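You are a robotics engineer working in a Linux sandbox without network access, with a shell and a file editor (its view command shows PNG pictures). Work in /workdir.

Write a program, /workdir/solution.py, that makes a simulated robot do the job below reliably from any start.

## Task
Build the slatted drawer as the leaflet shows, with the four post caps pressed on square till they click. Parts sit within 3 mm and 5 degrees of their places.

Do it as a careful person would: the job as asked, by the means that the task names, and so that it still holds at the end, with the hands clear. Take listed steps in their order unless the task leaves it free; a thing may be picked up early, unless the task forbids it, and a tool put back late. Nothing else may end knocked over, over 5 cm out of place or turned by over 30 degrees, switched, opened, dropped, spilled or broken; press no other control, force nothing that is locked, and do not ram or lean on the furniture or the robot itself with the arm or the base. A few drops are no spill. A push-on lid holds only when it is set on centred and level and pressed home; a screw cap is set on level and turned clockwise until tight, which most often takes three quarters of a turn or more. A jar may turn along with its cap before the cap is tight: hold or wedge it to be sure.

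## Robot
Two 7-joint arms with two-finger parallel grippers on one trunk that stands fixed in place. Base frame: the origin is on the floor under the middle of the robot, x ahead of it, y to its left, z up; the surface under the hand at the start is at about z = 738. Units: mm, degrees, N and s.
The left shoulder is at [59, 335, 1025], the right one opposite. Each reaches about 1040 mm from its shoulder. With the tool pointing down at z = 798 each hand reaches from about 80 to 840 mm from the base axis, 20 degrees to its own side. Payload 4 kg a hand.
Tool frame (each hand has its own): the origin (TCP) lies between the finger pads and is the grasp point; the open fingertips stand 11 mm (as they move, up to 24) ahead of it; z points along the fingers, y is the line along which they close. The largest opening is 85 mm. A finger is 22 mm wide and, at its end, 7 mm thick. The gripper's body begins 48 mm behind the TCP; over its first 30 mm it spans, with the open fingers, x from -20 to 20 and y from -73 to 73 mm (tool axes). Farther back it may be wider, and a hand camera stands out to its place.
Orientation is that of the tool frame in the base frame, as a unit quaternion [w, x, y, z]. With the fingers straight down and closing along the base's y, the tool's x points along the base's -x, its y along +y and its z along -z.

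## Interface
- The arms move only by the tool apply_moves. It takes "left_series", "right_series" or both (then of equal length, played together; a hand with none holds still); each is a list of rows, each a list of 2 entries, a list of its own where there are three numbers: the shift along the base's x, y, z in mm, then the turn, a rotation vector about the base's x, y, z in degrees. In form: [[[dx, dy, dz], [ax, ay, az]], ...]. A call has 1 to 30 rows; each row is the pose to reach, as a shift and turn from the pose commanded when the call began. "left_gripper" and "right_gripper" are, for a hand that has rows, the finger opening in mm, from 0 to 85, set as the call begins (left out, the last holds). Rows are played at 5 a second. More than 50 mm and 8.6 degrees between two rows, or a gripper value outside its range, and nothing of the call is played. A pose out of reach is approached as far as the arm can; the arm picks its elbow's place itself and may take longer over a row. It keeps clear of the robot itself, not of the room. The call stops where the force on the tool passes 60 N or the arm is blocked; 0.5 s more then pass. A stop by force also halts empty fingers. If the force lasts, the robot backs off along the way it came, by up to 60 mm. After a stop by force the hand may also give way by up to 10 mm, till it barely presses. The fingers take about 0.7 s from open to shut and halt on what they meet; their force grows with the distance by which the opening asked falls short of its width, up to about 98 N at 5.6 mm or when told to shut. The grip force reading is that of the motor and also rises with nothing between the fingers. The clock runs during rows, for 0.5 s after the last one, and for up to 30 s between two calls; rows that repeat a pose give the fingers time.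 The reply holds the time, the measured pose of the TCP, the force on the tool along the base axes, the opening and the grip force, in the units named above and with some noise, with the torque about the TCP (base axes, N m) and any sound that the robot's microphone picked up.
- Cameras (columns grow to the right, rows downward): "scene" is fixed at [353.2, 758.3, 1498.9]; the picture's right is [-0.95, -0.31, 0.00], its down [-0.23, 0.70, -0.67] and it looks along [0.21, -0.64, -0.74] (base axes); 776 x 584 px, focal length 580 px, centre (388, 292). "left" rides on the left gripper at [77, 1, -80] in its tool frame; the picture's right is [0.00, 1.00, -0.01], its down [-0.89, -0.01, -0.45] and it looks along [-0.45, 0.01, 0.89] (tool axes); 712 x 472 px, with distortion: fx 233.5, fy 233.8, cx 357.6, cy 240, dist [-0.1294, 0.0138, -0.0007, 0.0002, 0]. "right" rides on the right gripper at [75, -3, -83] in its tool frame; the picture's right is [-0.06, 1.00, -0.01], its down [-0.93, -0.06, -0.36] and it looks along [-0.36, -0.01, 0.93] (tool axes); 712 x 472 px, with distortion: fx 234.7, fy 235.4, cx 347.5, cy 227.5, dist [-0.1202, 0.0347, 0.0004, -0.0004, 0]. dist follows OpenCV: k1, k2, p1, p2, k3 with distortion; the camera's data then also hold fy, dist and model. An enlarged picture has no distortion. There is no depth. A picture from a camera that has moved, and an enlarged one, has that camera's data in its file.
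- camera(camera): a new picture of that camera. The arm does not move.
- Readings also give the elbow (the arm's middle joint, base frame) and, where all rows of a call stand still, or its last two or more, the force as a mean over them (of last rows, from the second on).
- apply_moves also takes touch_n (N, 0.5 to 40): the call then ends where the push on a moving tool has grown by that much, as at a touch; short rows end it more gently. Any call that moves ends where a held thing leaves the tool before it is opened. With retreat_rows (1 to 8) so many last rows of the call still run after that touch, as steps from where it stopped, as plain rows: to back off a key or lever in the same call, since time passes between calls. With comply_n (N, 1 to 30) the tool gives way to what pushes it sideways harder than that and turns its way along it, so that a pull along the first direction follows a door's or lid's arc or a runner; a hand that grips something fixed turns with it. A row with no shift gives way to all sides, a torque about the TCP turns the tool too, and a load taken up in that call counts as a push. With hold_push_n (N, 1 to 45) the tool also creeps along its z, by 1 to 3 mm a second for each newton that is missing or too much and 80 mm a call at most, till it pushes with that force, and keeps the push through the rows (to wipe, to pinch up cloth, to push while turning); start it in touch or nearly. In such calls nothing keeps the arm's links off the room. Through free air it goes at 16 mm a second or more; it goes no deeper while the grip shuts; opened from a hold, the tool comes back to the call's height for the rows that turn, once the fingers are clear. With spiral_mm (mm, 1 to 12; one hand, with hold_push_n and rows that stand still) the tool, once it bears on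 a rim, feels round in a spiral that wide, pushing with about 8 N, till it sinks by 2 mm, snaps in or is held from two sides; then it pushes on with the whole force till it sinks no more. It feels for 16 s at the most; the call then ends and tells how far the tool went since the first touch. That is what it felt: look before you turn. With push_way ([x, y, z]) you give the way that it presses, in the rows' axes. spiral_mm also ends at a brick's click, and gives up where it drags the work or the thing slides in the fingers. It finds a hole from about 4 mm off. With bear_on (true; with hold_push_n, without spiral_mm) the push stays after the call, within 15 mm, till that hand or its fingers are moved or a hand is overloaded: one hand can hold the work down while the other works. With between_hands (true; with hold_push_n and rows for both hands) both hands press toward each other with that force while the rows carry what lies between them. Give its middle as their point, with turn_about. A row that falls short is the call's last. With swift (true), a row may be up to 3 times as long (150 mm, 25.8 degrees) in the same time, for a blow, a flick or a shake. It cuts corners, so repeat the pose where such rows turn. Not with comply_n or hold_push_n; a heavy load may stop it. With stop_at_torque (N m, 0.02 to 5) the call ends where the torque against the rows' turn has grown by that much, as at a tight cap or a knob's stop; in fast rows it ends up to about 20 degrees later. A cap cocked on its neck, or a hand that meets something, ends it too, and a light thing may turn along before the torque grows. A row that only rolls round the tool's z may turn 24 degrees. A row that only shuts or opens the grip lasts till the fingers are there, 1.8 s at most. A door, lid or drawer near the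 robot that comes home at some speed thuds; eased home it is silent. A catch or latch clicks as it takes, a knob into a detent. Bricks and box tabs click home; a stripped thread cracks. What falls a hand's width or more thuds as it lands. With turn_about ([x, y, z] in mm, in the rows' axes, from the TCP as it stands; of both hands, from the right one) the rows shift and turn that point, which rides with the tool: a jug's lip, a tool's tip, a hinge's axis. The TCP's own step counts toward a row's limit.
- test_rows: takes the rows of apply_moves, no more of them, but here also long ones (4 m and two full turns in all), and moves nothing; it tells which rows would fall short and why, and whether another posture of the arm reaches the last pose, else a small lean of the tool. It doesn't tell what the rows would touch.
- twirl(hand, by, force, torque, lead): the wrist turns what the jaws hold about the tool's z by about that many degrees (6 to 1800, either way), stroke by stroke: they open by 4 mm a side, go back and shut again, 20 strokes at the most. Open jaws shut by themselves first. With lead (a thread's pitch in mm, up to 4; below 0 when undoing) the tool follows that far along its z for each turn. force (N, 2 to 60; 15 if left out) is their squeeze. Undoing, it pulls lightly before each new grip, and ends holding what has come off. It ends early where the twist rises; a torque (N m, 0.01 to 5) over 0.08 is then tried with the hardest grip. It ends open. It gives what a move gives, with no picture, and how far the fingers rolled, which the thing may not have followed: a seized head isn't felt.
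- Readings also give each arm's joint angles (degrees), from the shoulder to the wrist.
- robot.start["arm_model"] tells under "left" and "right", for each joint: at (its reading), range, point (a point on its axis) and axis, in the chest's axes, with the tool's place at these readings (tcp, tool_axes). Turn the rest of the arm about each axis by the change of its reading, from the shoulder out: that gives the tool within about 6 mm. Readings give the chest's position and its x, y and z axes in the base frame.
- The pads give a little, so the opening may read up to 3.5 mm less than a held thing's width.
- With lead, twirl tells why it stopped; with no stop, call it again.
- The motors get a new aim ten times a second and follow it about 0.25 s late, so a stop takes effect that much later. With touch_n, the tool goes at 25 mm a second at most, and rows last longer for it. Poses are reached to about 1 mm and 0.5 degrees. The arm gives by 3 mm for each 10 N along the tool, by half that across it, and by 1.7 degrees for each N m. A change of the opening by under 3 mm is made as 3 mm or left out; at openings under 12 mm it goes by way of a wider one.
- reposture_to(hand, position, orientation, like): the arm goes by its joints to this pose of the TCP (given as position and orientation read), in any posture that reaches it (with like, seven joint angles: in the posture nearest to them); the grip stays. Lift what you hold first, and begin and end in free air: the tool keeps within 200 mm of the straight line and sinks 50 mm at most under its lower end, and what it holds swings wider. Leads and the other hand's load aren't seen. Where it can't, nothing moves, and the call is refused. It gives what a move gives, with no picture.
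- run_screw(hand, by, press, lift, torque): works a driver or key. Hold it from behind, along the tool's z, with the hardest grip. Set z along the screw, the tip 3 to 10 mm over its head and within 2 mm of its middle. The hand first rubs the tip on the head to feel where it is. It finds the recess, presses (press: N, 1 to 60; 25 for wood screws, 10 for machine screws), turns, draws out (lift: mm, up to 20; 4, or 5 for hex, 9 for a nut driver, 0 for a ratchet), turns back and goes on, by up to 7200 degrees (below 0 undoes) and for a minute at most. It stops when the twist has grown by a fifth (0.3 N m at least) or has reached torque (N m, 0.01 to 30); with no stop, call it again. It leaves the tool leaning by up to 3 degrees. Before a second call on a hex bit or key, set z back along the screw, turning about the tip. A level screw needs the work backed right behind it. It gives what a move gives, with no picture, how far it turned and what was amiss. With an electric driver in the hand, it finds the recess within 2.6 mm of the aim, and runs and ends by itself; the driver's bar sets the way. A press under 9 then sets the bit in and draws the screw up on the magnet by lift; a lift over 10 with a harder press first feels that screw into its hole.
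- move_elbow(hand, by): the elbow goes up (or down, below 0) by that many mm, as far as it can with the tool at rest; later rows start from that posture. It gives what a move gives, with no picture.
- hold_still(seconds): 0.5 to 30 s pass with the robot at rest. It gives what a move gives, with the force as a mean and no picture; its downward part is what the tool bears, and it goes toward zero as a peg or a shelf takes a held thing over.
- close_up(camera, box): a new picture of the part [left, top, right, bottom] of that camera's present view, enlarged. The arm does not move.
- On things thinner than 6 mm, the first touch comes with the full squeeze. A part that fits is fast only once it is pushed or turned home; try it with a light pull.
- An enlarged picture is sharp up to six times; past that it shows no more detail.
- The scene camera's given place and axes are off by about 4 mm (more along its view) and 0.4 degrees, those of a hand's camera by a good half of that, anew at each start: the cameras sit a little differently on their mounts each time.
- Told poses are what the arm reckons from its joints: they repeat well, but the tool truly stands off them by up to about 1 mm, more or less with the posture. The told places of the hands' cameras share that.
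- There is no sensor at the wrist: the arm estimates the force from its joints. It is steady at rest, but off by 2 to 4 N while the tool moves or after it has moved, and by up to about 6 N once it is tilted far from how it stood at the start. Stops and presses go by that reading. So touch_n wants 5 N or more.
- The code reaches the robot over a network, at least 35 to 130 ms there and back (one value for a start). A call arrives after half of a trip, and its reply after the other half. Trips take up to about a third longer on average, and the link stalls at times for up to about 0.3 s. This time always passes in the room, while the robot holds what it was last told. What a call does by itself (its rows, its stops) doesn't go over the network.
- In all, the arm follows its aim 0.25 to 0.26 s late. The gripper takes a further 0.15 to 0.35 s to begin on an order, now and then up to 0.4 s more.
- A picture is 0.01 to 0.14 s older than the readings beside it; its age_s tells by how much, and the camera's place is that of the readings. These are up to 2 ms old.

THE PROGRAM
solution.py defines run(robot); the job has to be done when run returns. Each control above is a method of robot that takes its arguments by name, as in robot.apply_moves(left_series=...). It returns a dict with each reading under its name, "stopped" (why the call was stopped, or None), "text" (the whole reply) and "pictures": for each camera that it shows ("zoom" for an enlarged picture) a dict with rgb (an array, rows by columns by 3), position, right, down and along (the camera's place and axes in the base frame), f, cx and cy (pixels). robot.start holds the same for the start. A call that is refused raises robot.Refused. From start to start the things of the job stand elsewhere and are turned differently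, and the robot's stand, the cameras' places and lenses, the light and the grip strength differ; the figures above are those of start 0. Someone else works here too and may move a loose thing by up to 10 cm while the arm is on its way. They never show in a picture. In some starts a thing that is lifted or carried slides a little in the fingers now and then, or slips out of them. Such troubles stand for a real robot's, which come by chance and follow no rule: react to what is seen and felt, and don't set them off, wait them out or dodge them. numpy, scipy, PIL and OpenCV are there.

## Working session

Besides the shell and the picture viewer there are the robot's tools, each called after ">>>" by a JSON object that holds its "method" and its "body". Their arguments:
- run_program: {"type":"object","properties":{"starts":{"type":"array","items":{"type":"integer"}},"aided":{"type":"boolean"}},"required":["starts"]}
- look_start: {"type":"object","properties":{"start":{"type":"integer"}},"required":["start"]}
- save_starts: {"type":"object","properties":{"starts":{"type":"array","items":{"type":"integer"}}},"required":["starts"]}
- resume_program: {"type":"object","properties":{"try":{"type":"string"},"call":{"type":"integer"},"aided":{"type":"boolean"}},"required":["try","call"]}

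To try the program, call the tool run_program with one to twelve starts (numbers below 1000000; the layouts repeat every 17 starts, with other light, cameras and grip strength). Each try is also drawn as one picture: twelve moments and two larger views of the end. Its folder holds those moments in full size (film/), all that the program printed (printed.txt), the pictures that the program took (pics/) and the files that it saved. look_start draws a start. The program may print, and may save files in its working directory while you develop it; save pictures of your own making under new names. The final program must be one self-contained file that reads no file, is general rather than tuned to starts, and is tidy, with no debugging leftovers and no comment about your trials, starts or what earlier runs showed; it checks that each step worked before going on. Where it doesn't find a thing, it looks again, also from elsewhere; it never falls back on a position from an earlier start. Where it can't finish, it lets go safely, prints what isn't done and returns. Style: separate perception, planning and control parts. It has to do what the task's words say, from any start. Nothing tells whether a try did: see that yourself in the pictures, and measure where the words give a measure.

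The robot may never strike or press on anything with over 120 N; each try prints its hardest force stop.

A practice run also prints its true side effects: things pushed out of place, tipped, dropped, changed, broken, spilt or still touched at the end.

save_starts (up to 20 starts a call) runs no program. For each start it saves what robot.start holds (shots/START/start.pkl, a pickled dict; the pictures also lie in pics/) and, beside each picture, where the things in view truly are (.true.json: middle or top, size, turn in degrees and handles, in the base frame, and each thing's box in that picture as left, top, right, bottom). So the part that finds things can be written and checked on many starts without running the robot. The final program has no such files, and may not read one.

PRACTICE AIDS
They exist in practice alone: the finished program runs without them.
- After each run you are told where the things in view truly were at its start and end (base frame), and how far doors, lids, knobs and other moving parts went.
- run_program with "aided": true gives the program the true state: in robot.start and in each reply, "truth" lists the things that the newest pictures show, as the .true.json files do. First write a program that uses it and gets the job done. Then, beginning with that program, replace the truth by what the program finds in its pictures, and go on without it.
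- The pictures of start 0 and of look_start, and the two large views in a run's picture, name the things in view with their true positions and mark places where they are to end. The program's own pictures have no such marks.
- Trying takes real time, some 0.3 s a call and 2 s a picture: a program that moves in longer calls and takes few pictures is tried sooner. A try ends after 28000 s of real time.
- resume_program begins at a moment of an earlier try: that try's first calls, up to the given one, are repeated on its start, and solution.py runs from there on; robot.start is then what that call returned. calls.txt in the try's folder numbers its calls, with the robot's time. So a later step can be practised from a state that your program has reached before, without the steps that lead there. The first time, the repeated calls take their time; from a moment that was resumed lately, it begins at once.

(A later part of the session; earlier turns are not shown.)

```bash
cd /workdir && cat src/d_scene.py
```

```text
# ---- Keeping track of the scene ------------------------------------------------------

def stands_in(part, spot):
    offset = carry(inverse(spot.pose), part.pose[:3, 3])
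    return np.all(np.abs(offset) < (8 if part.kind in (POST, CAP) else 40, 8, 20))


def spot_of(part, fixture):
    """The slot of `fixture` in which `part` stands, if any."""
    return next((spot for spot in slots_of(fixture, part.kind) if stands_in(part, spot)), None)


class Scene:
    """What is known of the table and of the things on it."""

    def __init__(self):
        self.bodies, self.built = [], {}
        self.bottom, self.scale = None, 1.0
        self.table, self.outline = 738.0, None

    def set_bottom(self, bottom):
        self.bodies = [bottom] + [body for body in self.bodies if body is not self.bottom]
        self.bottom, self.table, self.scale = bottom, bottom.foot(), bottom.scale

    def loose(self, kind):
        return [body for body in self.bodies if body.kind == kind and body not in self.built.values()]

    def group(self, body):
        """What `body` stands in, followed by all that stands in that."""
        base = body.base or body
        return [base] + [other for other in self.bodies if other.base is base]

    def apart_from(self, bodies):
        return [body for body in self.bodies if body not in bodies]

    def move(self, bodies, motion):
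        for body in bodies:
            body.pose = motion @ body.pose

    def calibrate(self, views, mounts, top):
        """Fits the cameras' mounts and the kit's size to the bottom, whose `top` was felt.

        Each view alone puts the bottom somewhere; the mounts' shifts and the size that
        reconcile these places are the start for a fit to all views at once.
        """
        count = 4 + 3 * len(mounts)
        rows = [np.eye(count)[2:3] * 3, np.eye(count)[3:] / 4]
        values, yaws = [[3 * top], np.zeros(count - 3)], []
        showing = [view for view in views if view.shows(self.bottom.bounds().outline(20), []).mean() > 0.55]
        for view in showing:
            alone = fit([self.bottom], [view], (9, 9, 9, 0.1, 0.1, 1), (12, 12, 15, 0, 0, 0))
            seen = alone.motion @ self.bottom.pose
            if alone.support > 0.6:
                rows.append(np.column_stack([np.eye(3), view.pose[:3, 3] - seen[:3, 3],
                                             *[-view.pose[:3, :3] * (view.mount is m) for m in mounts]]))
                values.append(seen[:3, 3])
                yaws.append(wrap(yaw_of(seen) - yaw_of(self.bottom.pose)))
        if len(yaws) < max(4, 0.85 * len(showing)):
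            return False
        rows, values, weights = np.vstack(rows), np.concatenate(values), 1.0
        for _ in range(6):
            answer = np.linalg.lstsq((rows.T * weights).T, values * weights)[0]
            weights = 1 / np.sqrt(1 + ((rows @ answer - values) / 2) ** 2)
        for mount, shift in zip(mounts, answer[4:].reshape(-1, 3)):
            mount.correction = mount.correction @ frame(shift)
        guess = Body(BOTTOM, upright(*answer[:2], top, yaw_of(self.bottom.pose) + np.median(yaws)),
                     self.scale * (1 + answer[3]))
        DEBUG("calibration start", round(guess.scale, 4), np.round(answer, 1), "top", top)
        fine = fit([guess], views, (5, 5, 0.3, 0, 0, 2), growth=0.03, mounts=mounts)
        for mount, correction in fine.corrections.items():
            mount.correction = correction
        self.set_bottom(Body(BOTTOM, fine.motion @ guess.pose, guess.scale * fine.growth))
        DEBUG("calibration", round(self.scale, 4), round(self.table, 1), round(fine.support, 2), *[TWIST(m.correction) for m in mounts], CHECK(self.bottom), TRUESCALE())
        return fine.support > 0.6

    def track(self, body, views, screens=()):
        """Follows a small shift of the group that `body` belongs to. False if it isn't there."""
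        group = self.group(body)
        self.move(group, frame((self.table - group[0].foot()) * Z))
        result = fit_resting(group, views, [*self.apart_from(group), *screens], 6, 3 if group[1:] else 6)
        DEBUG("  track", group[0].kind, round(result.support, 2), round(result.firmness, 2), MOTION(result.motion, body), np.round(result.spread[:3], 1), SHOW(views, group, result.motion, screens))
        if result.sound:
            self.move(group, result.motion)
        return result.sound

    def pinpoint(self, part, views):
        """Fits a standing part closely. False if it isn't there."""
        others = self.apart_from([part])
        slide = 6 if part.kind in BOARDS else 1.5
        result = fit([part], views, (slide, 1.5, 0, 0, 0, 3), (slide, 1.5, 0, 0, 0, 9 / slide), others)
        DEBUG("  pinpoint", part.kind, round(result.support, 2), round(result.firmness, 2), MOTION(result.motion, part), np.round(result.spread[:2], 1), CHECK(part.at(result.motion @ part.pose)), SHOW(views, [part], result.motion))
        if result.sound:
            self.move([part], result.motion)
        return result.sound

    def confirm(self, part, views):
        """Whether a part is seen to stand where it is thought to."""
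        result = fit([part], views, (2, 2, 3, 2, 2, 2), None, self.apart_from([part]))
        shift, angle = difference(result.motion @ part.bounds().pose, part.bounds().pose)
        DEBUG("  confirm", part.kind, round(result.support, 2), round(result.firmness, 2), round(shift, 1), round(angle, 1), CHECK(part), SHOW(views, [part], result.motion))
        return result.support > 0.55 and shift < 6.5 and angle < 4.5

    def grooves_agree(self, part, views):
        """Whether a post's grooves face as was thought; if not, its pose is put right."""
        if part.kind != POST:
            return True
        yaw, margin = groove_turn(part, views, self.apart_from([part]))
        if yaw and margin > 0.22:
            part.pose = part.pose @ upright(0, 0, 0, yaw)
            return False
        return True

    def forget(self, bodies):
        self.bodies = self.apart_from(bodies)
        self.built = {seat: part for seat, part in self.built.items() if part not in bodies}

    def review(self, views):
        """Follows what has shifted a little, and forgets what is no longer where it was."""
        if not self.track(self.bottom, views):
            self.follow_bottom(views)
        for base in [body for body in self.bodies if not body.base and body.kind not in (BOTTOM, LEAFLET)]:
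            if not self.track(base, views):
                self.forget(self.group(base))
        self.forget([part for part in self.bodies if part.base and not self.confirm(part, views)])

    def follow_bottom(self, views):
        """Finds the bottom anew after it was moved, with all that stands in it."""
        seen = find_bottom(views, self.table, self.scale, 0.7, 0)
        if seen:
            yaw = wrap(yaw_of(seen.pose) - yaw_of(self.bottom.pose), 180) + yaw_of(self.bottom.pose)
            self.move(self.group(self.bottom), upright(*seen.pose[:3, 3], yaw) @ inverse(self.bottom.pose))

    def take_stock(self, views, held=()):
        """Searches `views` for the parts that are neither known nor `held`, and for their fixtures."""
        if self.outline is None:
            self.outline = find_table(views, self.table, self.bottom.middle())
        for kind in FIXTURE_FOR:
            self.search(kind, views, held)
        for post in self.loose(POST):
            if post.base is None:
                post.pose = post.pose @ upright(0, 0, 0, groove_turn(post, views, self.apart_from([post]))[0])
        for kind in (HOLDER, LONG_RACK, SHORT_RACK):
            parts = [body for body in self.bodies if FIXTURE_FOR.get(body.kind) == kind and not body.base]
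            if parts and not self.loose(kind):
                self.bodies += filter(None, [self.find_fixture(kind, parts, views)])
            for part, fixture in itertools.product(parts, self.loose(kind)):
                part.spot = spot_of(part, fixture)
            self.forget([part for part in parts if not part.base])
        self.search(CAP, views, held)
        DEBUG("stock", *["\n   " + body.kind + " " + CHECK(body) for body in self.bodies])

    def missing(self, kind, held=()):
        return KIT[kind] - sum(body.kind == kind for body in (*self.bodies, *held))

    def search(self, kind, views, held):
        if missing := self.missing(kind, held):
            model = Body(kind, upright(0, 0, self.table + REST_HEIGHT[kind] * self.scale), self.scale)
            self.bodies += find(model, views, self.bodies, missing, self.outline)

    def find_fixture(self, kind, parts, views):
        """Finds the holder or rack in which most of `parts` stand."""
        model, guesses = Body(kind, np.eye(4), self.scale), []
        for part in parts:
            yaws = [yaw_of(part.pose)]
            if kind == HOLDER:
                yaws = [heading(other.middle() - part.middle()) for other in parts if other is not part]
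                yaws = yaws or [yaw_of(part.pose) + a + b for a in (0, 90) for b in (-6, 0, 6)]
            for yaw, slot in itertools.product(yaws, slots_of(model, part.kind)):
                guess = model.at(upright(*part.pose[:2, 3], self.table, yaw) @ upright(*-slot.pose[:2, 3], 0))
                filled = sum(spot_of(other, guess) is not None for other in parts)
                if all(norm(guess.middle() - old.middle()) > 6 or abs(wrap(yaw - yaw_of(old.pose), 180)) > 3
                       for _, old in guesses):
                    guesses.append((filled, guess))
        most, best, best_score = max(filled for filled, _ in guesses), None, 0.8
        for guess in [guess for filled, guess in guesses if filled == most]:
            for along in (0,) if kind == HOLDER else (0, -11, 11, -22, 22):
                fixture = guess.at(guess.pose @ frame(along * X))
                result = fit_resting([fixture], views, self.bodies, 6, 3, 0)
                if result.support + result.firmness > best_score:
                    best, best_score = fixture.at(result.motion @ fixture.pose), result.support + result.firmness
        DEBUG("fixture", kind, most, round(best_score, 2), *[np.round(carry(inverse(best.pose), part.pose[:3, 3]) / self.scale) for part in parts if best])
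        return best

    def occupant(self, spot):
        return next((part for part in self.bodies if part.kind in KIT and stands_in(part, spot)), None)

    def vacant(self, spots):
        return [spot for spot in spots if not self.occupant(spot)]

    def free_places(self, near, radius, count):
        """Places on the table, between the known things and `radius` clear of them."""
        outline = cv2.convexHull(np.float32([body.pose[:2, 3] for body in self.bodies]))
        grid = np.array([(x, y, self.table + 10) for x in range(260, 720, 20) for y in range(-500, 520, 20)
                         if cv2.pointPolygonTest(outline, (x, y), False) >= 0]).reshape(-1, 3)
        clear = np.min([body.bounds().distance(grid) for body in self.bodies], axis=0)
        places = []
        for place in sorted(grid[clear > radius], key=lambda place: norm(place[:2] - near[:2])):
            if len(places) < count and all(norm(place - other) > 80 for other in places):
                places.append(place)
        return [place[:2] for place in places]

    def stores(self, kind, near):
        """Where a part can be put by: in its fixture or, for a cap, on the table `near` a place."""
        if kind == CAP:
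            return [spot for place in self.free_places(near, 45, 4)
                    for spot in Spot(CAP, None, upright(*place, self.table), 0).turns(45)]
        slots = [slot for fixture in self.loose(FIXTURE_FOR[kind]) for slot in slots_of(fixture, kind)]
        return [spot for slot in self.vacant(slots) for spot in slot.turns(90 if kind == POST else 180)]

    def stopovers(self, seat):
        """Where a part on its way to `seat` can be set down and gripped anew."""
        spots = self.stores(seat.kind, np.array([450, seat.pose[1, 3] / 2]))
        alike = [spot for step in building_steps(self.bottom) for spot in step
                 if spot.kind == seat.kind != CAP and spot.depth == seat.depth]
        return spots + [spot for other in self.vacant(alike)
                        for spot in other.turns(90 if seat.kind == POST else 180)]
```

```bash
cd /workdir && cat src/e_planning.py src/f_control.py
```

```text
# ======================================================================================
# Planning
# ======================================================================================

ROW_SHIFT, ROW_TURN = 42.0, 7.8     # the longest row in free air
HOVER = 20.0                        # a carried part waits this far over its opening
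STANDOFF = 70.0                     # a hand nears the other one in a straight line from this far
LOOK = 22.0                         # the fingertips wait this far over a part


class Arm:
    """What one arm can reach, judged in its elbow-up posture."""
    UPPER, FORE, HAND = 420.8, 314.4, 309.5
    FAR, NEAR, ZENITH = 724.0, 275.0, 370.0

    def __init__(self, side, start):
        self.sign = 1 if side == "left" else -1
        self.shoulder = np.add(start["arm_model"][side]["point"][1], start["chest position"])

    def wrist(self, pose):
        return pose[:3, 3] - self.HAND * pose[:3, 2] - self.shoulder

    def posture(self, pose):
        """The seven joint angles."""
        wrist, upper, fore = self.wrist(pose), self.UPPER, self.FORE
        span = np.clip(norm(wrist), upper - fore + 1, upper + fore - 1)
        rise = np.degrees(np.arccos((upper ** 2 + span ** 2 - fore ** 2) / (2 * upper * span)))
        bend = np.degrees(np.arccos((span ** 2 - upper ** 2 - fore ** 2) / (2 * upper * fore)))
        pitch = angle_between(Z, wrist) - rise
        rest = turn(-(pitch + bend) * Y) @ turn(-heading(wrist) * Z) @ pose[:3, :3]
        return np.array([-self.sign * heading(wrist), pitch, 0, bend, self.sign * heading(rest[:, 2]),
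                         angle_between(Z, rest[:, 2]), -self.sign * heading(rest[2])])

    def span(self, height):
        """How near and how far from the shoulder's axis the wrist may be at a height.

        The near limit also keeps the upper arm off the vertical, where the shoulder would flip.
        """
        far, near, zenith = (np.sqrt(max(radius ** 2 - rise ** 2, 0)) for radius, rise in (
            (self.FAR, height), (self.NEAR, height), (self.ZENITH, height - self.UPPER)))
        return max(near, zenith), far

    def clamp(self, pose):
        """The nearest pose at the same height that is in reach."""
        wrist = self.wrist(pose)
        out = wrist * (X + Y)
        return shifted(pose, unit(out) * np.clip(norm(out), *self.span(wrist[2])) - out)

    def strain(self, pose):
        """A cost that grows toward the arm's limits and is infinite beyond them."""
        wrist = self.wrist(pose)
        near, far = self.span(wrist[2])
        slack = min(norm(wrist[:2]) - near, far - norm(wrist[:2]))
        if slack < 0:
            return np.inf
        swivel, bend, roll = np.abs(self.posture(pose)[4:])
        if swivel > 110 or not 15 < bend < 111 or roll > 152:
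            return np.inf
        return 2 * ramp(slack, 25, 0) + 2 * ramp(roll, 110, 152) + 2 * ramp(bend, 30, 15)

    def poses_between(self, start, goal, roll):
        """Closely spaced poses that keep the last joint, now at `roll`, within its range."""
        def coordinates(pose, roll):
            lean, spin = lean_and_spin(pose[:3, :3])
            near = heading(self.wrist(pose)) - self.sign * roll
            return np.array([*pose[:3, 3], *lean, near + wrap(spin - near)])

        a, b = coordinates(start, roll), coordinates(goal, self.posture(goal)[6])
        count = int(max(norm(b[:3] - a[:3]) / 30, norm(b[3:] - a[3:]) / 8)) + 2
        return [tool_pose(c[:3], c[6], c[3:6]) for c in np.linspace(a, b, count)]


class Solid:
    """Boxes, with points along their edges, for measuring clearances."""

    def __init__(self, boxes):
        self.boxes = boxes
        self.extents = np.array([np.sort(box.corners(), axis=0)[[0, -1]] for box in boxes])
        self.points = np.vstack([box.outline(np.clip(box.half.min() / 2, 4, 12)) for box in boxes])

    @staticmethod
    def hand(gap, held=None):
        """A hand and what it holds, in the tool frame."""
        return Solid(finger_boxes(gap) + HOUSING_BOXES + (held.boxes() if held else []))

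    def clearance(self, other, pose, enough=30.0):
        """The least distance, up to `enough`, to `other` placed at `pose`."""
        for solid, points in ((self, carry(pose, other.points)), (other, carry(inverse(pose), self.points))):
            low, high = solid.extents[:, 0] - max(enough, 0), solid.extents[:, 1] + max(enough, 0)
            points = points[np.all((points > low.min(axis=0)) & (points < high.max(axis=0)), axis=1)]
            if len(points):
                near = np.all((points.max(axis=0) > low) & (points.min(axis=0) < high), axis=1)
                enough = min([enough] + [solid.boxes[k].distance(points).min() for k in np.flatnonzero(near)])
        return enough


def room_of(bodies):
    return Solid([box for body in bodies
                  for box in (body.boxes() if body.kind in (POST, LONG, SHORT) else [body.bounds()])])


def plan_route(arm, start, goal, roll, hull, room, floor):
    """Poses up, across and down again, with `hull` above `floor` and clear of `room`."""
    across = arm.poses_between(start, goal, roll)
    arch = np.sin(np.linspace(0, np.pi, len(across)))
    routes = []
    for rise, pull in ((0, 0), (40, 0), (0, 90), (40, 160), (90, 60), (150, 0), (150, 120)):
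        lifts = [max(0, floor + rise - carry(pose, hull.points)[:, 2].min()) for pose in across]
        route = [raised(start, lift) for lift in np.arange(25, lifts[0] - 10, 25)]
        route += [shifted(pose, lift * Z - pull * bow * X) for pose, lift, bow in zip(across, lifts, arch)]
        route += [raised(goal, lift) for lift in np.arange(25, lifts[-1] - 10, 25)[::-1]]
        route = [arm.clamp(pose) for pose in route]
        wanted = min(room.clearance(hull, pose, 25.0) for pose in (start, goal)) if room else 0
        spare = min(room.clearance(hull, pose) for pose in route) - wanted if room else 0
        routes.append((spare, route + [goal]))
        if spare > -1:
            break
    return max(routes, key=lambda pair: pair[0])[1]


def pace(path):
    """Rows along a path that start and end gently."""
    steps = [max(np.divide(difference(a, b), (ROW_SHIFT, ROW_TURN))) for a, b in zip(path, path[1:])]
    marks = np.cumsum([0, *steps]) + 1e-6 * np.arange(len(path))
    for count in itertools.count(1):
        speeds = np.minimum(1, 0.35 * np.minimum(np.arange(count) + 1, count - np.arange(count)))
        if speeds.sum() >= marks[-1]:
            break
    places = np.interp(np.cumsum(speeds) / speeds.sum() * marks[-1], marks, np.arange(len(path)))
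    return [blend(path[int(at)], path[int(np.ceil(at))], at % 1) for at in places]


@dataclass
class Grip:
    """A way to hold a part: the tool's pose in the part's frame."""
    pose: np.ndarray
    width: float
    opening: float
    cost: float


GRIP_FLOOR = {POST: 68.0, LONG: 22.0, SHORT: 22.0, DIVIDER: 54.0, CAP: 2.5}
GRIP_WIDTH = {POST: 26.0, LONG: 8.0, SHORT: 8.0, DIVIDER: 8.0, CAP: 30.0}
GRIP_OFFSETS = {LONG: (35, 0, 65, -35), SHORT: (0, 22, -22), DIVIDER: (0, 22, -22)}
PAD = 11.0      # half a finger's width


def grips_on(part):
    """Grips from above, tilted about the line along which the fingers close."""
    width, own = GRIP_WIDTH[part.kind] * part.scale, Solid(part.at(np.eye(4)).boxes())
    housing = Solid(HOUSING_BOXES)
    spins = (0, 180) if part.kind in GRIP_OFFSETS else (0, 90, 180, 270)
    grips = []
    for spin, tilt, (rank, offset) in itertools.product(
            spins, (0, 10, -10, 20, -20, 30, -30, 40, -40), enumerate(GRIP_OFFSETS.get(part.kind, (0,)))):
        lean = turn(tilt * Y)
        level = GRIP_FLOOR[part.kind] * part.scale + PAD * np.abs(lean[2]).sum()
        pose = (upright(0, 0, level, spin) @ frame(offset * part.scale * X, lean @ FINGERS_DOWN)
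                @ frame((PAD - fingertip(width)) * Z))
        if own.clearance(housing, pose) > 5:
            grips.append(Grip(pose, width, width + (14 if width < 15 else 18), rank + (tilt / 12) ** 2))
    return grips


def clear_height(spot):
    """How far over `spot` a part is free of it."""
    return HOVER + (spot.depth * spot.base.scale if spot and spot.base else 0)


@dataclass
class Transfer:
    hand: object    # None where the part already stands as it should
    part: Body
    grip: Grip
    spot: Spot
    seat: Spot      # the seat that this fills; None for a stopover
    cost: float


class Planner:
    """Chooses hands, grips and, where no grip serves at both ends, a place to regrip."""
    REGRIP_COST = 10.0

    def __init__(self, scene, hands, kind, grips=None):
        self.scene, self.hands = scene, hands
        self.grips = grips or grips_on(Body(kind, np.eye(4), scene.scale))
        self.open = Solid.hand(self.grips[0].opening)
        self.shut = Solid(finger_boxes(self.grips[0].width))
        self.rooms, self.crowdings, self.tables = {}, {}, {}

    def crowding(self, tool, part):
        """A cost that grows as the hand at `tool` nears things other than `part`."""
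        key = (tuple(np.round(tool[:3], 2).flat), part)
        if key not in self.crowdings:
            if part not in self.rooms:
                self.rooms[part] = room_of(self.scene.apart_from([part]))
            clear = min(self.rooms[part].clearance(hull, tool) for hull in (self.open, self.shut))
            low = carry(tool, self.open.points)[:, 2].min() - self.scene.table
            self.crowdings[key] = 12 / clear if clear > 2 and low > 0.5 else np.inf
        return self.crowdings[key]

    def strains(self, pose, lift):
        """For each hand and grip, the cost of holding a part at `pose` and `lift` higher."""
        return np.array([[grip.cost + max(hand.arm.strain(raised(pose @ grip.pose, up)) for up in (0, lift))
                          for grip in self.grips] for hand in self.hands])

    def costs(self, pose, lift, part):
        key = (pose.tobytes(), lift, part)
        if key not in self.tables:
            table = self.strains(pose, lift)
            for k in np.flatnonzero(np.isfinite(table).any(axis=0)):
                table[:, k] += self.crowding(pose @ self.grips[k].pose, part)
            self.tables[key] = table
        return self.tables[key]

    def pick_costs(self, part):
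        if part not in self.scene.bodies:
            return np.zeros(1)
        return self.costs(part.pose, max(clear_height(part.spot), 55), part)

    def put_costs(self, part, spot):
        close = part in self.scene.bodies and norm(part.pose[:3, 3] - spot.pose[:3, 3]) < 150
        return self.costs(spot.pose, max(clear_height(spot), 45), part if close else None)

    def transfer(self, part, spot, seat=None, rest=0.0):
        costs = self.pick_costs(part) + self.put_costs(part, spot) + rest
        hand, grip = np.unravel_index(np.argmin(costs), costs.shape)
        return Transfer(self.hands[hand], part, self.grips[grip], spot, seat, costs.min())

    def first_transfer(self, part, seat, regrip=True):
        """The first transfer on the cheapest way of `part` to `seat`."""
        goals = seat.turns(part.shape.symmetry)
        for goal in goals:
            if part.base is seat.base and max(difference(goal.pose, part.pose)) < 8:
                return Transfer(None, part, None, goal, seat, 0.0)
        ways = [self.transfer(part, goal, seat) for goal in goals]
        if regrip and min(way.cost for way in ways) > self.REGRIP_COST + self.pick_costs(part).min():
            ends = np.min([self.put_costs(part, goal) for goal in goals], axis=0)
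            for stop in self.scene.stopovers(seat):
                onward = (self.put_costs(part, stop) + ends).min() + self.REGRIP_COST
                ways.append(self.transfer(part, stop, None, onward))
        return min(ways, key=lambda way: way.cost)

    def next_transfers(self, parts, seats):
        """Shares `parts` out among `seats`; returns the first transfers that can be made now."""
        chosen = []
        for regrip in (False, True) if parts else ():
            ways = [[self.first_transfer(part, seat, regrip) for seat in seats] for part in parts]
            pairs = linear_sum_assignment([[min(way.cost, 1e3) ** 2 for way in row] for row in ways])
            chosen = [ways[i][k] for i, k in zip(*pairs)]
            if max(way.cost for way in chosen) < 1.5 * self.REGRIP_COST:
                break
        return [way for way in chosen
                if np.isfinite(way.cost) and self.scene.occupant(way.spot) in (None, way.part)]

    def put_by(self, part):
        """The easiest way of a part to a place where it can wait, if there is any."""
        ways = [self.transfer(part, spot) for spot in self.scene.stores(part.kind, part.middle())]
        return min((way for way in ways if np.isfinite(way.cost)), key=lambda way: way.cost, default=None)


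def meeting(arms, tools, height):
    """Where in mid-air a part lets two arms take their `tools` poses, given in its frame.

    Returns the strain and the part's pose. The hands come down from both sides in a V.
    """
    down = unit(sum(tool[:3, 2] for tool in tools))
    aside = unit(sum(-arm.sign * tool[:3, 2] for arm, tool in zip(arms, tools)))
    centred = frame(rotation=np.array([np.cross(down, aside), aside, -down])) @ frame(-tools[0][:3, 3])
    options = []
    for x, pitch, yaw in itertools.product((520, 440, 600), (-15, 0, -35), (0, 25, -25)):
        pose = frame((x, 0, height), turn(yaw * Z) @ turn(pitch * Y)) @ centred
        strain = sum(arm.strain(pose @ tool @ frame(back * Z))
                     for arm, tool in zip(arms, tools) for back in (0, -STANDOFF))
        options.append((strain, pose))
        if strain < 0.5:
            break
    return min(options, key=lambda option: option[0])


def side_views(board):
    """Tool poses, in a board's frame, from which the camera sees one of its faces."""
    middle = board.at(np.eye(4)).middle()
    return [frame(middle, turn(face * X) @ turn(spin * Z)) @ frame((-36, 0, -150))
            for face in (90, -90) for spin in (0, 180)]


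def slide_motions(start, goal):
    """Motions that take a body step by step from one upright pose to another."""
    shift, yaw = goal[:2, 3] - start[:2, 3], wrap(yaw_of(goal) - yaw_of(start))
    shares = np.linspace(0, 1, int(max(norm(shift) / 5, abs(yaw) / 2)) + 2)[1:]
    return [shifted(start @ upright(0, 0, 0, share * yaw), [*share * shift, 0]) @ inverse(start)
            for share in shares]


def rack_place(scene, hands, farthest):
    """Where to slide the rack so that its `farthest` part is in reach; None if it can stay."""
    group, planner = scene.group(farthest), Planner(scene, hands, farthest.kind)
    rack, room, load = group[0], room_of(scene.apart_from(group)), room_of(group)
    best, best_cost = None, planner.strains(farthest.pose, 55).min() - 7
    for distance, yaw in itertools.product(range(0, 140, 10), (0, 8, -8, 16, -16, 24, -24, 32, -32)):
        pose = rack.pose @ upright(0, -distance * np.sign(rack.pose[0, 1]), 0, yaw)
        motions, cost = slide_motions(rack.pose, pose), distance / 60 + abs(yaw) / 12
        if cost < best_cost:
            cost += planner.strains(motions[-1] @ farthest.pose, 55).min()
        if cost < best_cost and min(room.clearance(load, motion) for motion in motions[::-3]) > 5:
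            best, best_cost = pose, cost
    return best


# ======================================================================================
# Control
# ======================================================================================

class Trouble(Exception):
    """Something did not go as planned."""


class Hand:
    """Moves one arm, and remembers the pose that it was last told to take."""

    def __init__(self, robot, side):
        self.robot, self.side, self.reply = robot, side, robot.start
        self.arm, self.mount = Arm(side, robot.start), Mount()
        self.lens = robot.start["pictures"][side]
        self.camera = inverse(self.pose) @ camera_pose(self.lens)
        self.aim, self.opening = self.pose, 85.0
        self.load = None        # the part that it holds, in the tool frame
        self.grip = None        # how it took that part
        self.clicked = False    # whether a click was heard since this was last reset

    def reading(self, name):
        return self.reply[f"{self.side}_{name}"]

    @property
    def pose(self):
        w, x, y, z = self.reading("orientation")
        return frame(self.reading("position"), Rotation.from_quat([x, y, z, w]).as_matrix())

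    @property
    def gap(self):
        return self.reading("finger_gap")

    @property
    def joints(self):
        return np.array(self.reading("joint angles"))

    def held(self):
        """The part that it holds, in the base frame."""
        return self.load.at(self.pose @ self.load.pose)

    def boxes(self, boxes):
        return [box.placed(self.pose) for box in boxes]

    def pads(self):
        """A frame between the finger pads, with z down and y along their closing line."""
        closing = self.pose[:3, 1]
        ahead = unit(np.cross(closing, -Z))
        return frame(carry(self.pose, (fingertip(self.gap) - PAD) * Z),
                     np.column_stack([ahead, closing, np.cross(ahead, closing)]))

    def look(self, points=None, blinds=()):
        """An enlarged picture of `points`, or of all that the fingers leave in view."""
        size = np.array(np.shape(self.lens["rgb"])[1::-1])
        low, high = size * (0.085, 0), size * (0.915, 0.83)
        if points is not None:
            local = carry(inverse(self.pose @ self.camera), points)
            rays = np.clip(local[:, :2] / np.maximum(local[:, 2:], 1), -1.3, 1.3)
            square, (k1, k2) = (rays ** 2).sum(1, keepdims=True), self.lens.get("dist", (0, 0))[:2]
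            pixels = (self.lens["cx"], self.lens["cy"]) + self.lens["f"] * rays * (1 + k1 * square + k2 * square ** 2)
            low = np.clip(pixels.min(axis=0) - 20, low, high - 120)
            high = np.clip(pixels.max(axis=0) + 20, low + 120, high)
        reply = self.robot.close_up(camera=self.side, box=[int(edge) for edge in (*low, *high)])
        return View(reply["pictures"]["zoom"], self.mount, [*self.boxes(finger_boxes(self.gap)), *blinds])

    def play(self, poses, opening=None, **options):
        """Plays poses as rows. Returns whether the arm was stopped on the way."""
        if opening is not None and opening != self.opening:
            options[f"{self.side}_gripper"] = self.opening = float(opening)
        for some in np.array_split(np.array(poses), (len(poses) + 27) // 28):
            rows = [[(pose[:3, 3] - self.aim[:3, 3]).tolist(),
                     turn_vector(pose[:3, :3] @ self.aim[:3, :3].T).tolist()] for pose in some]
            self.reply = self.robot.apply_moves(**{f"{self.side}_series": rows}, **options)
            options.pop(f"{self.side}_gripper", None)
            self.clicked |= bool(re.search("heard.*(click|snap)", self.reply["text"]))
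            if self.reply["stopped"]:
                reached = self.pose
                on_path = min(subdivide([self.aim, *some], 0.5, 0.5),
                              key=lambda pose: sum(difference(pose, reached)))
                self.aim = on_path if sum(difference(on_path, reached)) < 4 else reached
                return True
            self.aim = some[-1]
        return False

    def follow(self, poses, opening=None):
        """Goes through free air along poses."""
        for path in (poses, poses[-1:]):
            stopped = self.play([*pace([self.aim, *path]), path[-1]], opening)
            if stopped:
                self.set_fingers(self.opening)
            self.check_load()
            if stopped:
                break
            arrived = np.all(np.less(difference(self.pose, self.aim), (2.5, 1.5)))
            self.aim = blend(self.aim, self.pose, 0.25 if arrived else 1.0)
            if arrived:
                return
        raise Trouble(f"the {self.side} hand did not get where it was sent")

    def feel(self, goal, force, stride=4.0):
        """Goes straight toward `goal`, and returns whether a touch ended that."""
        touched = self.play([*subdivide([self.aim, goal], stride, 2)[1:], goal], touch_n=force)
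        self.check_load()
        return touched

    def wiggle(self, radius):
        """Pushes down lightly and rubs once round a small circle."""
        centre = raised(self.aim, self.pose[2, 3] - self.aim[2, 3] - 3.5)
        circle = [shifted(centre, radius * turn(angle * Z) @ X) for angle in range(0, 400, 30)]
        self.play([blend(self.aim, centre, 0.5), centre, *circle, centre])
        self.check_load()

    def press(self):
        """Presses down, harder each time, until it clicks; takes the push off after each try."""
        for force in (12, 20, 30, 40):
            if not self.clicked:
                touch = self.aim
                self.feel(raised(touch, -1.1 * force), force, 2)
                DEBUG("  pressed", force, self.clicked, np.round(self.pose[:3, 3] - touch[:3, 3], 1), self.reading("ft_force"), self.reply["stopped"] is not None)
                self.play(subdivide([self.aim, raised(touch, self.pose[2, 3] - touch[2, 3])], 10, 2)[1:])
        return self.clicked

    def set_fingers(self, opening):
        self.play([self.aim] * 3, opening)

    def clasp(self, grip):
        self.set_fingers(0)
        self.grip = grip
        DEBUG("  gripped", self.gap, round(grip.width, 1), self.reading("grasp_force"))
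        if not -4 < self.gap - grip.width < 2:
            raise Trouble(f"the {self.side} hand's grip failed")

    def check_load(self):
        if self.load and self.gap < self.grip.width - 5:
            kind, self.load = self.load.kind, None
            raise Trouble(f"a {kind} slipped out of the {self.side} hand")

    def relax(self):
        """Brings an elbow that has drifted aside back up, in free air."""
        easy = self.arm.posture(self.aim)
        if np.abs(self.joints - easy).max() > 40:
            x, y, z, w = Rotation.from_matrix(self.aim[:3, :3]).as_quat().tolist()
            try:
                self.reply = self.robot.reposture_to(hand=self.side, position=self.aim[:3, 3].tolist(),
                                                     orientation=[w, x, y, z], like=easy.tolist())
            except self.robot.Refused:
                self.reply = self.robot.move_elbow(hand=self.side, by=200)
            self.aim = self.pose
```

```bash
cd /workdir && cat src/g_job.py
```

```text
# ======================================================================================
# The job
# ======================================================================================

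SURVEY_HEIGHT = 1070.0
SURVEY = [(440, 520), (440, 380), (440, 235), (440, 90), (590, 110), (600, 250), (600, 390), (580, 520)]
SURVEY_CHANGES = [(0, 0, 0), (45, -65, 25), (-35, -35, -25)]    # x, y and spin, for looking from elsewhere
MEETING_HEIGHT = 270.0
NUDGES = [(0, 0), (0, 0), (1.5, 0), (-1.5, 0), (0, 1.5), (0, -1.5), (3, 0), (-3, 0), (0, 3), (0, -3)]
MOST_SETBACKS = 4       # in a row, with no further part built


def surroundings(body):
    """The corners of the space round a body that a close look should take in."""
    return Box(body.bounds().pose, body.bounds().half + (40, 45, 0)).corners()


class Builder:
    def __init__(self, robot):
        self.hands = [Hand(robot, "left"), Hand(robot, "right")]
        self.scene = Scene()
        self.steps = []
        self.survey_changes = itertools.cycle(SURVEY_CHANGES)
        self.rack_home = None       # where the short rack stood, while it is slid nearer

    def partner(self, hand):
        return self.hands[hand is self.hands[0]]

    def loads(self):
        return [hand.load for hand in self.hands if hand.load]

    def load_planner(self, hand):
        return Planner(self.scene, [hand], hand.load.kind, [replace(hand.grip, pose=inverse(hand.load.pose))])

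    # ---- Getting about ----

    def travel(self, hand, goal, opening=None):
        """Takes a hand over everything on the table to `goal`, with the other hand out of the way."""
        self.park(self.partner(hand))
        self.go(hand, goal, opening)

    def go(self, hand, goal, opening=None):
        scene = self.scene
        hull = Solid.hand(max(hand.gap, opening or 0), hand.load)
        room = room_of(scene.bodies) if scene.bodies else None
        floor = scene.table + 150 * scene.scale
        route = plan_route(hand.arm, hand.aim, goal, hand.joints[6], hull, room, floor)
        hand.follow(route, opening)

    def park(self, hand):
        pose = tool_pose((SURVEY[0][0], hand.arm.sign * SURVEY[0][1], SURVEY_HEIGHT), -90 * hand.arm.sign)
        if difference(hand.aim, pose)[0] > 10:
            self.go(hand, pose, None if hand.load else 30)
            hand.relax()

    # ---- Looking round ----

    def survey(self):
        """Pictures of the whole table, from other places than the last time."""
        views, (ahead, aside, spin) = [], next(self.survey_changes)
        for hand, (x, y) in itertools.product(self.hands, SURVEY):
            sign = hand.arm.sign
            pose = tool_pose((x + ahead, sign * (y + aside), SURVEY_HEIGHT), sign * (spin - 90))
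            self.travel(hand, hand.arm.clamp(pose))
            views.append(hand.look(None, hand.held().boxes() if hand.load else ()))
        return views

    def feel_bottom(self):
        """Touches the bottom's top face with shut fingers, and returns its height."""
        bottom = self.scene.bottom
        spots = [bottom.pose @ upright(-35 * np.cos(np.radians(spin)), 0, fingertip(0), spin) @ frame(rotation=FINGERS_DOWN)
                 for spin in (0, 180)]
        hand, pose = min(itertools.product(self.hands, spots), key=lambda pair: pair[0].arm.strain(pair[1]))
        self.travel(hand, raised(pose, 30), 0)
        views = [hand.look()]
        if not hand.feel(raised(pose, -20), 6, 2):
            raise Trouble("the drawer bottom is not where it was seen")
        top = hand.pose[2, 3] - fingertip(0)
        hand.follow([raised(pose, 60)])
        return top, views

    def views_round_bottom(self, hand, height):
        bottom, sign, views = self.scene.bottom, hand.arm.sign, []
        middle = bottom.pose[:3, 3]
        out = unit((middle - hand.arm.shoulder) * (X + Y))
        aside = np.cross(Z, out)
        corners = np.vstack([body.bounds().corners() for body in self.scene.group(bottom)])
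        for spin, lean in ((-125, -10 * aside), (-80, 25 * sign * out - 15 * aside),
                           (0, -28 * aside), (125, -10 * aside)):
            pose = tool_pose(middle + height * Z, heading(out) + sign * spin, lean)
            self.travel(hand, hand.arm.clamp(pose), 30)
            views.append(hand.look(corners))
        return views

    def get_bearings(self):
        """Measures the bottom, the cameras and the table's height, then finds all other things."""
        scene = self.scene = Scene()
        for hand in self.hands:
            hand.mount = Mount()
            self.park(hand)
        views = self.survey()
        bottom = find_bottom(views, scene.table, scene.scale, 12, 0.06)
        if bottom is None:
            raise Trouble("the drawer bottom was not found")
        scene.set_bottom(bottom)
        scene.bodies += filter(None, [find_leaflet(views, scene.table)])
        for hand in self.hands[::-1]:
            views += self.views_round_bottom(hand, 170)
        top, near = self.feel_bottom()
        if not scene.calibrate(views + near, [hand.mount for hand in self.hands], top):
            raise Trouble("the drawer bottom could not be measured")
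        scene.take_stock(views)
        self.steps = building_steps(scene.bottom)

    # ---- Taking parts ----

    def seize(self, hand, part, grip):
        """Looks closely at a part and grips it. Returns the part as it lies in the tool frame."""
        scene = self.scene
        reach_in = part.top() - part.pose[2, 3] - GRIP_FLOOR[part.kind] * scene.scale
        self.travel(hand, hand.arm.clamp(raised(part.pose @ grip.pose, reach_in + LOOK)), grip.opening)
        views = [hand.look(surroundings(part))]
        if not (scene.track(part, views) and scene.pinpoint(part, views)):
            raise Trouble(f"a {part.kind} is not where it was seen")
        if not scene.grooves_agree(part, views):
            raise Trouble("a post's grooves face another way than it seemed")
        tool = part.pose @ grip.pose
        hand.follow([raised(tool, reach_in + 5)])
        if hand.feel(tool, 7) and hand.feel(tool, 9) and hand.pose[2, 3] > tool[2, 3] + 4:
            raise Trouble(f"the fingers met something over a {part.kind}")
        hand.clasp(grip)
        scene.move([part], hand.pose @ inverse(grip.pose) @ inverse(part.pose))
        offset = carry(inverse(hand.pose), tool[:3, 3]) * (X + Z)
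        return part.at(frame(offset) @ inverse(grip.pose))

    def draw_out(self, hand, spot):
        """Lifts the held part until it is free of `spot`."""
        seated = hand.load.at(spot.pose) if spot else hand.held()
        for force in (25, 40):
            rise = seated.foot() + clear_height(spot) - hand.held().foot()
            if rise < 3 or not hand.feel(raised(hand.aim, rise), force, 5):
                return
        raise Trouble(f"a {hand.load.kind} is stuck")

    def pick(self, hand, part, grip):
        hand.load = self.seize(hand, part, grip)
        self.scene.forget([part])
        self.draw_out(hand, part.spot)

    def let_go(self, hand):
        hand.load = None
        hand.set_fingers(hand.grip.opening)
        hand.follow([hand.arm.clamp(raised(hand.aim, 50))])

    def examine(self, hand):
        """The other hand looks from the side at how a held board has slid or turned in the fingers."""
        other, own = self.partner(hand), inverse(hand.load.pose)
        options = [(*meeting([hand.arm, other.arm], [own, view], self.scene.table + MEETING_HEIGHT), view)
                   for view in side_views(hand.load)]
        strain, pose, view = min(options, key=lambda option: option[0])
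        if not np.isfinite(strain):
            return
        self.travel(hand, pose @ own)
        self.go(other, pose @ view)
        held, blinds = hand.held(), hand.boxes(finger_boxes(hand.gap) + HOUSING_BOXES)
        views = [other.look(Box(held.bounds().pose, held.bounds().half + 40).corners(), blinds)]
        motion = slide_in_fingers(held, hand.pads()[:3, 3], views)
        DEBUG("  examine", round(strain, 1), MOTION(motion, held), SHOW(views, [held], motion), CHECK(held.at(motion @ held.pose)))
        hand.load.pose = inverse(hand.pose) @ motion @ held.pose

    # ---- Putting parts in ----

    def sight(self, hand, spot):
        """Measures where `spot` is and, for a post or a cap, how far it has slid in the fingers."""
        held, pads = hand.held(), hand.pads()
        view = hand.look(np.vstack([held.bounds().corners(), surroundings(held.at(spot.pose))]))
        if held.kind not in BOARDS:
            result = fit([held], [view], (0.25, 0.3, 8, 0.2, 0.2, 0.2), (0, 0, 15, 0, 0, 0), (), pads)
            DEBUG("  load", held.kind, round(result.support, 2), TWIST(inverse(pads) @ result.motion @ pads), np.round(result.spread[::2], 1), SHOW([view], [held], result.motion), CHECK(held.at(result.motion @ held.pose), pads))
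            if result.support > 0.4:
                hand.load.pose = inverse(hand.pose) @ result.motion @ held.pose
        if spot.base and not self.scene.track(spot.base, [view], [hand.held()]):
            raise Trouble(f"the {spot.base.kind} is not where it was seen")

    def lower(self, hand, spot, nudge):
        """Feels the held part down into `spot`, and returns whether it went all the way in."""
        seated = shifted(spot.pose, hand.pads()[:3, :2] @ nudge) @ inverse(hand.load.pose)
        radii, height = [1.2] if spot.kind in BOARDS else [1.5, 2.3, 3.2], np.inf
        hand.follow([raised(seated, clear_height(spot) - 3)])
        while True:
            hand.feel(raised(seated, -9), 6, 3)
            before, height = height, hand.held().pose[2, 3] - spot.pose[2, 3]
            DEBUG("  sunk", spot.kind, nudge, radii, "to", round(height, 1), np.round(hand.pose[:2, 3] - seated[:2, 3], 1), hand.reading("ft_force"))
            if height < 4.5:
                return True
            if height > before - 2:
                if not radii:
                    return False
                hand.wiggle(radii.pop(0))

    def insert(self, hand, spot):
        """Lines the held part up over its spot and feels it in."""
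        for nudge in NUDGES:
            self.travel(hand, raised(spot.pose, clear_height(spot)) @ inverse(hand.load.pose))
            self.sight(hand, spot)
            if self.lower(hand, spot, nudge):
                return
            self.draw_out(hand, spot)
            if spot.kind in BOARDS:
                self.examine(hand)
            if not np.isfinite(self.load_planner(hand).transfer(hand.held(), spot).cost):
                break
        raise Trouble(f"a {spot.kind} does not go in")

    def put(self, hand, spot, seat):
        """Puts the held part in `spot`, lets go and checks how it stands."""
        scene = self.scene
        hand.clicked = False
        self.insert(hand, spot)
        home = seat and (spot.kind != CAP or hand.press())
        part = Body(spot.kind, spot.pose, scene.scale, spot)
        scene.bodies.append(part)
        self.let_go(hand)
        views = [hand.look(surroundings(part))]
        stands = scene.track(part, views) and scene.confirm(part, views)
        if home and scene.grooves_agree(part, views):
            scene.built[seat] = part
        if not stands:
            raise Trouble(f"a {part.kind} does not stand as it was put")

    def press_home(self, cap):
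        """Presses on a cap's top with shut fingers."""
        top = cap.pose[:3, 3] + CAP_HEIGHT * cap.scale * Z
        poses = [(hand.arm.strain(raised(pose, 30)) + abs(lean), hand, pose)
                 for hand, spin, lean in itertools.product(self.hands, range(0, 360, 30), (0, 12, -12, 24, -24))
                 for pose in [tool_pose(top, spin, lean * turn(spin * Z) @ X) @ frame(-fingertip(0) * Z)]]
        _, hand, pose = min(poses, key=lambda option: option[0])
        self.travel(hand, raised(pose, 30), 0)
        hand.clicked = False
        hand.feel(raised(pose, -6), 6, 3)
        clicked = hand.press()
        hand.follow([raised(pose, 30)])
        if not clicked:
            raise Trouble("a cap does not click")

    def transfer(self, way):
        DEBUG("TRANSFER", way.part.kind, way.hand and way.hand.side, "tilt", way.grip and round(angle_between(way.grip.pose[:3, 2], -Z) * np.sign(way.grip.pose[2, 0] + 1e-9)), "cost", round(way.cost, 1), "seat" if way.seat else "stopover", np.round(way.spot.local[:3, 3]))
        if way.hand is None:
            if way.part.kind == CAP:
                self.press_home(way.part)
            self.scene.built[way.seat] = way.part
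            return
        if not way.hand.load:
            self.pick(way.hand, way.part, way.grip)
        self.put(way.hand, way.spot, way.seat)

    # ---- Making room at the short rack ----

    def racked(self, kind):
        return [part for part in self.supply(kind) if part.base and part.base.kind == SHORT_RACK]

    def slide_rack(self, goal):
        """Slides the short rack over the table by a part that stands in it."""
        scene, ways = self.scene, []
        for handle in self.racked(SHORT)[:1] or self.racked(DIVIDER):
            spot = Spot(handle.kind, None, slide_motions(handle.base.pose, goal)[-1] @ handle.pose, 0)
            ways.append(Planner(scene, self.hands, handle.kind).transfer(handle, spot))
        if not ways or not np.isfinite(ways[0].cost):
            raise Trouble("the rack cannot be slid")
        hand, handle, rack = ways[0].hand, ways[0].part, ways[0].part.base
        DEBUG("SLIDE", ways[0].cost, MOTION(goal @ inverse(rack.pose), rack))
        self.seize(hand, handle, ways[0].grip)
        start = hand.aim
        hand.play([motion @ start for motion in slide_motions(rack.pose, goal)], touch_n=14)
        scene.move(scene.group(rack), hand.aim @ inverse(start))
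        self.let_go(hand)
        if not scene.track(rack, [hand.look(surroundings(rack))]) or difference(rack.pose, goal)[0] > 20:
            raise Trouble("the rack did not slide to where it should")

    def fetch_rack(self):
        """Brings the short rack nearer, if its farthest part is out of reach."""
        parts = self.racked(SHORT) + self.racked(DIVIDER)
        if len(parts) == KIT[SHORT] + KIT[DIVIDER]:
            place = rack_place(self.scene, self.hands, max(parts, key=lambda part: part.pose[0, 3]))
            if place is not None:
                self.rack_home = parts[0].base.pose if self.rack_home is None else self.rack_home
                self.slide_rack(place)

    def return_rack(self):
        if self.rack_home is not None:
            self.slide_rack(self.rack_home)
            self.rack_home = None

    def shift_divider(self, slats):
        """Moves the tall divider to another slot, where it leaves the fingers more room at `slats`."""
        def hindered(place):
            return sum(norm(slat.pose[:2, 3] - place.pose[:2, 3]) < 55 for slat in slats)

        for divider in self.racked(DIVIDER):
            slots = [slot for slot in self.scene.stores(DIVIDER, None) if hindered(slot) < hindered(divider)]
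            if slots:
                planner = Planner(self.scene, self.hands, DIVIDER)
                way = min((planner.transfer(divider, slot, None, 20 * hindered(slot)) for slot in slots),
                          key=lambda way: way.cost)
                if np.isfinite(way.cost):
                    self.transfer(way)

    # ---- The leaflet's steps ----

    def supply(self, kind):
        """The loose parts of a kind: first those that wait in the drawer, then from near to far."""
        return sorted(self.scene.loose(kind), key=lambda part: (part.base is not self.scene.bottom, part.pose[0, 3]))

    def open_seats(self):
        """The seats still to fill in the first step that isn't done."""
        left = ([seat for seat in step if seat not in self.scene.built] for step in self.steps)
        return next(filter(None, left), [])

    def unload(self, hand, seats):
        """Takes the part that a hand holds toward one of `seats`, or else puts it by."""
        held, planner = hand.held(), self.load_planner(hand)
        ways = planner.next_transfers([held], seats) if seats else []
        way = ways[0] if ways else planner.put_by(held)
        if way is None:
            raise Trouble(f"there is no place in reach for the {held.kind} in the {hand.side} hand")
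        self.transfer(way)

    def advance(self, seats):
        """Makes the hardest of the transfers toward `seats`, while there is the most room for it."""
        kinds, ways = sorted({seat.kind for seat in seats}), []
        if SHORT in kinds:
            self.fetch_rack()
            self.shift_divider(self.supply(SHORT)[:sum(seat.kind == SHORT for seat in seats)])
        if DIVIDER in kinds:
            self.return_rack()
        for kind in kinds:
            own = [seat for seat in seats if seat.kind == kind]
            parts = self.supply(kind)[:len(own) if kind == SHORT else None]
            ways += Planner(self.scene, self.hands, kind).next_transfers(parts, own)
        if not ways:
            raise Trouble(f"no {kinds[0]} can be taken to its place")
        self.transfer(max(ways, key=lambda way: way.cost))

    def inspect(self):
        """Looks the drawer over from all sides; what doesn't stand right counts as not built."""
        scene = self.scene
        views = [view for hand in self.hands for view in self.views_round_bottom(hand, 235)]
        scene.track(scene.bottom, views)
        amiss = [part for part in scene.built.values() if not scene.confirm(part, views)]
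        if amiss:
            raise Trouble(f"a {amiss[0].kind} does not stand right")

    def clear_hands(self):
        for hand in sorted(self.hands, key=lambda hand: bool(hand.load)):
            if hand.opening == 0 and not hand.load:
                hand.set_fingers(min(hand.gap + 14, 85))
            self.park(hand)

    def recover(self):
        """Looks the whole table over, and frees the hands of what they hold."""
        self.clear_hands()
        views = self.survey()
        self.scene.review(views)
        self.scene.take_stock(views, self.loads())
        for hand in self.hands:
            if hand.load:
                self.unload(hand, [seat for seat in self.open_seats() if seat.kind == hand.load.kind])

    def attempt(self):
        if self.steps:
            self.recover()
        else:
            self.get_bearings()
        while seats := self.open_seats():
            self.advance(seats)
        self.inspect()

    def wind_up(self):
        """Puts by what the hands hold, slides the rack back and takes the hands clear."""
        for hand in self.hands:
            with suppress(Trouble):
                if hand.load:
                    self.unload(hand, [])
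        for action in (self.return_rack, self.clear_hands):
            with suppress(Trouble):
                action()

    def build(self):
        """Does the job. Returns None, or the trouble that it could not get past."""
        setbacks, most_built, last = 0, 0, None
        while setbacks < MOST_SETBACKS:
            try:
                self.attempt()
                last = None
                break
            except Trouble as trouble:
                DEBUG("TROUBLE", trouble)
                setbacks = setbacks + 1 if len(self.scene.built) <= most_built else 1
                most_built, last = max(most_built, len(self.scene.built)), trouble
        self.wind_up()
        return last


def run(robot):
    builder = Builder(robot)
    trouble = builder.build()
    if trouble:
        left = Counter(KIT) - Counter(part.kind for part in builder.scene.built.values())
        print(f"Not done: {trouble}. Not in place:", ", ".join(f"{n} x {kind}" for kind, n in left.items()))
    else:
        print("The drawer is built, and all four caps have clicked.")
```

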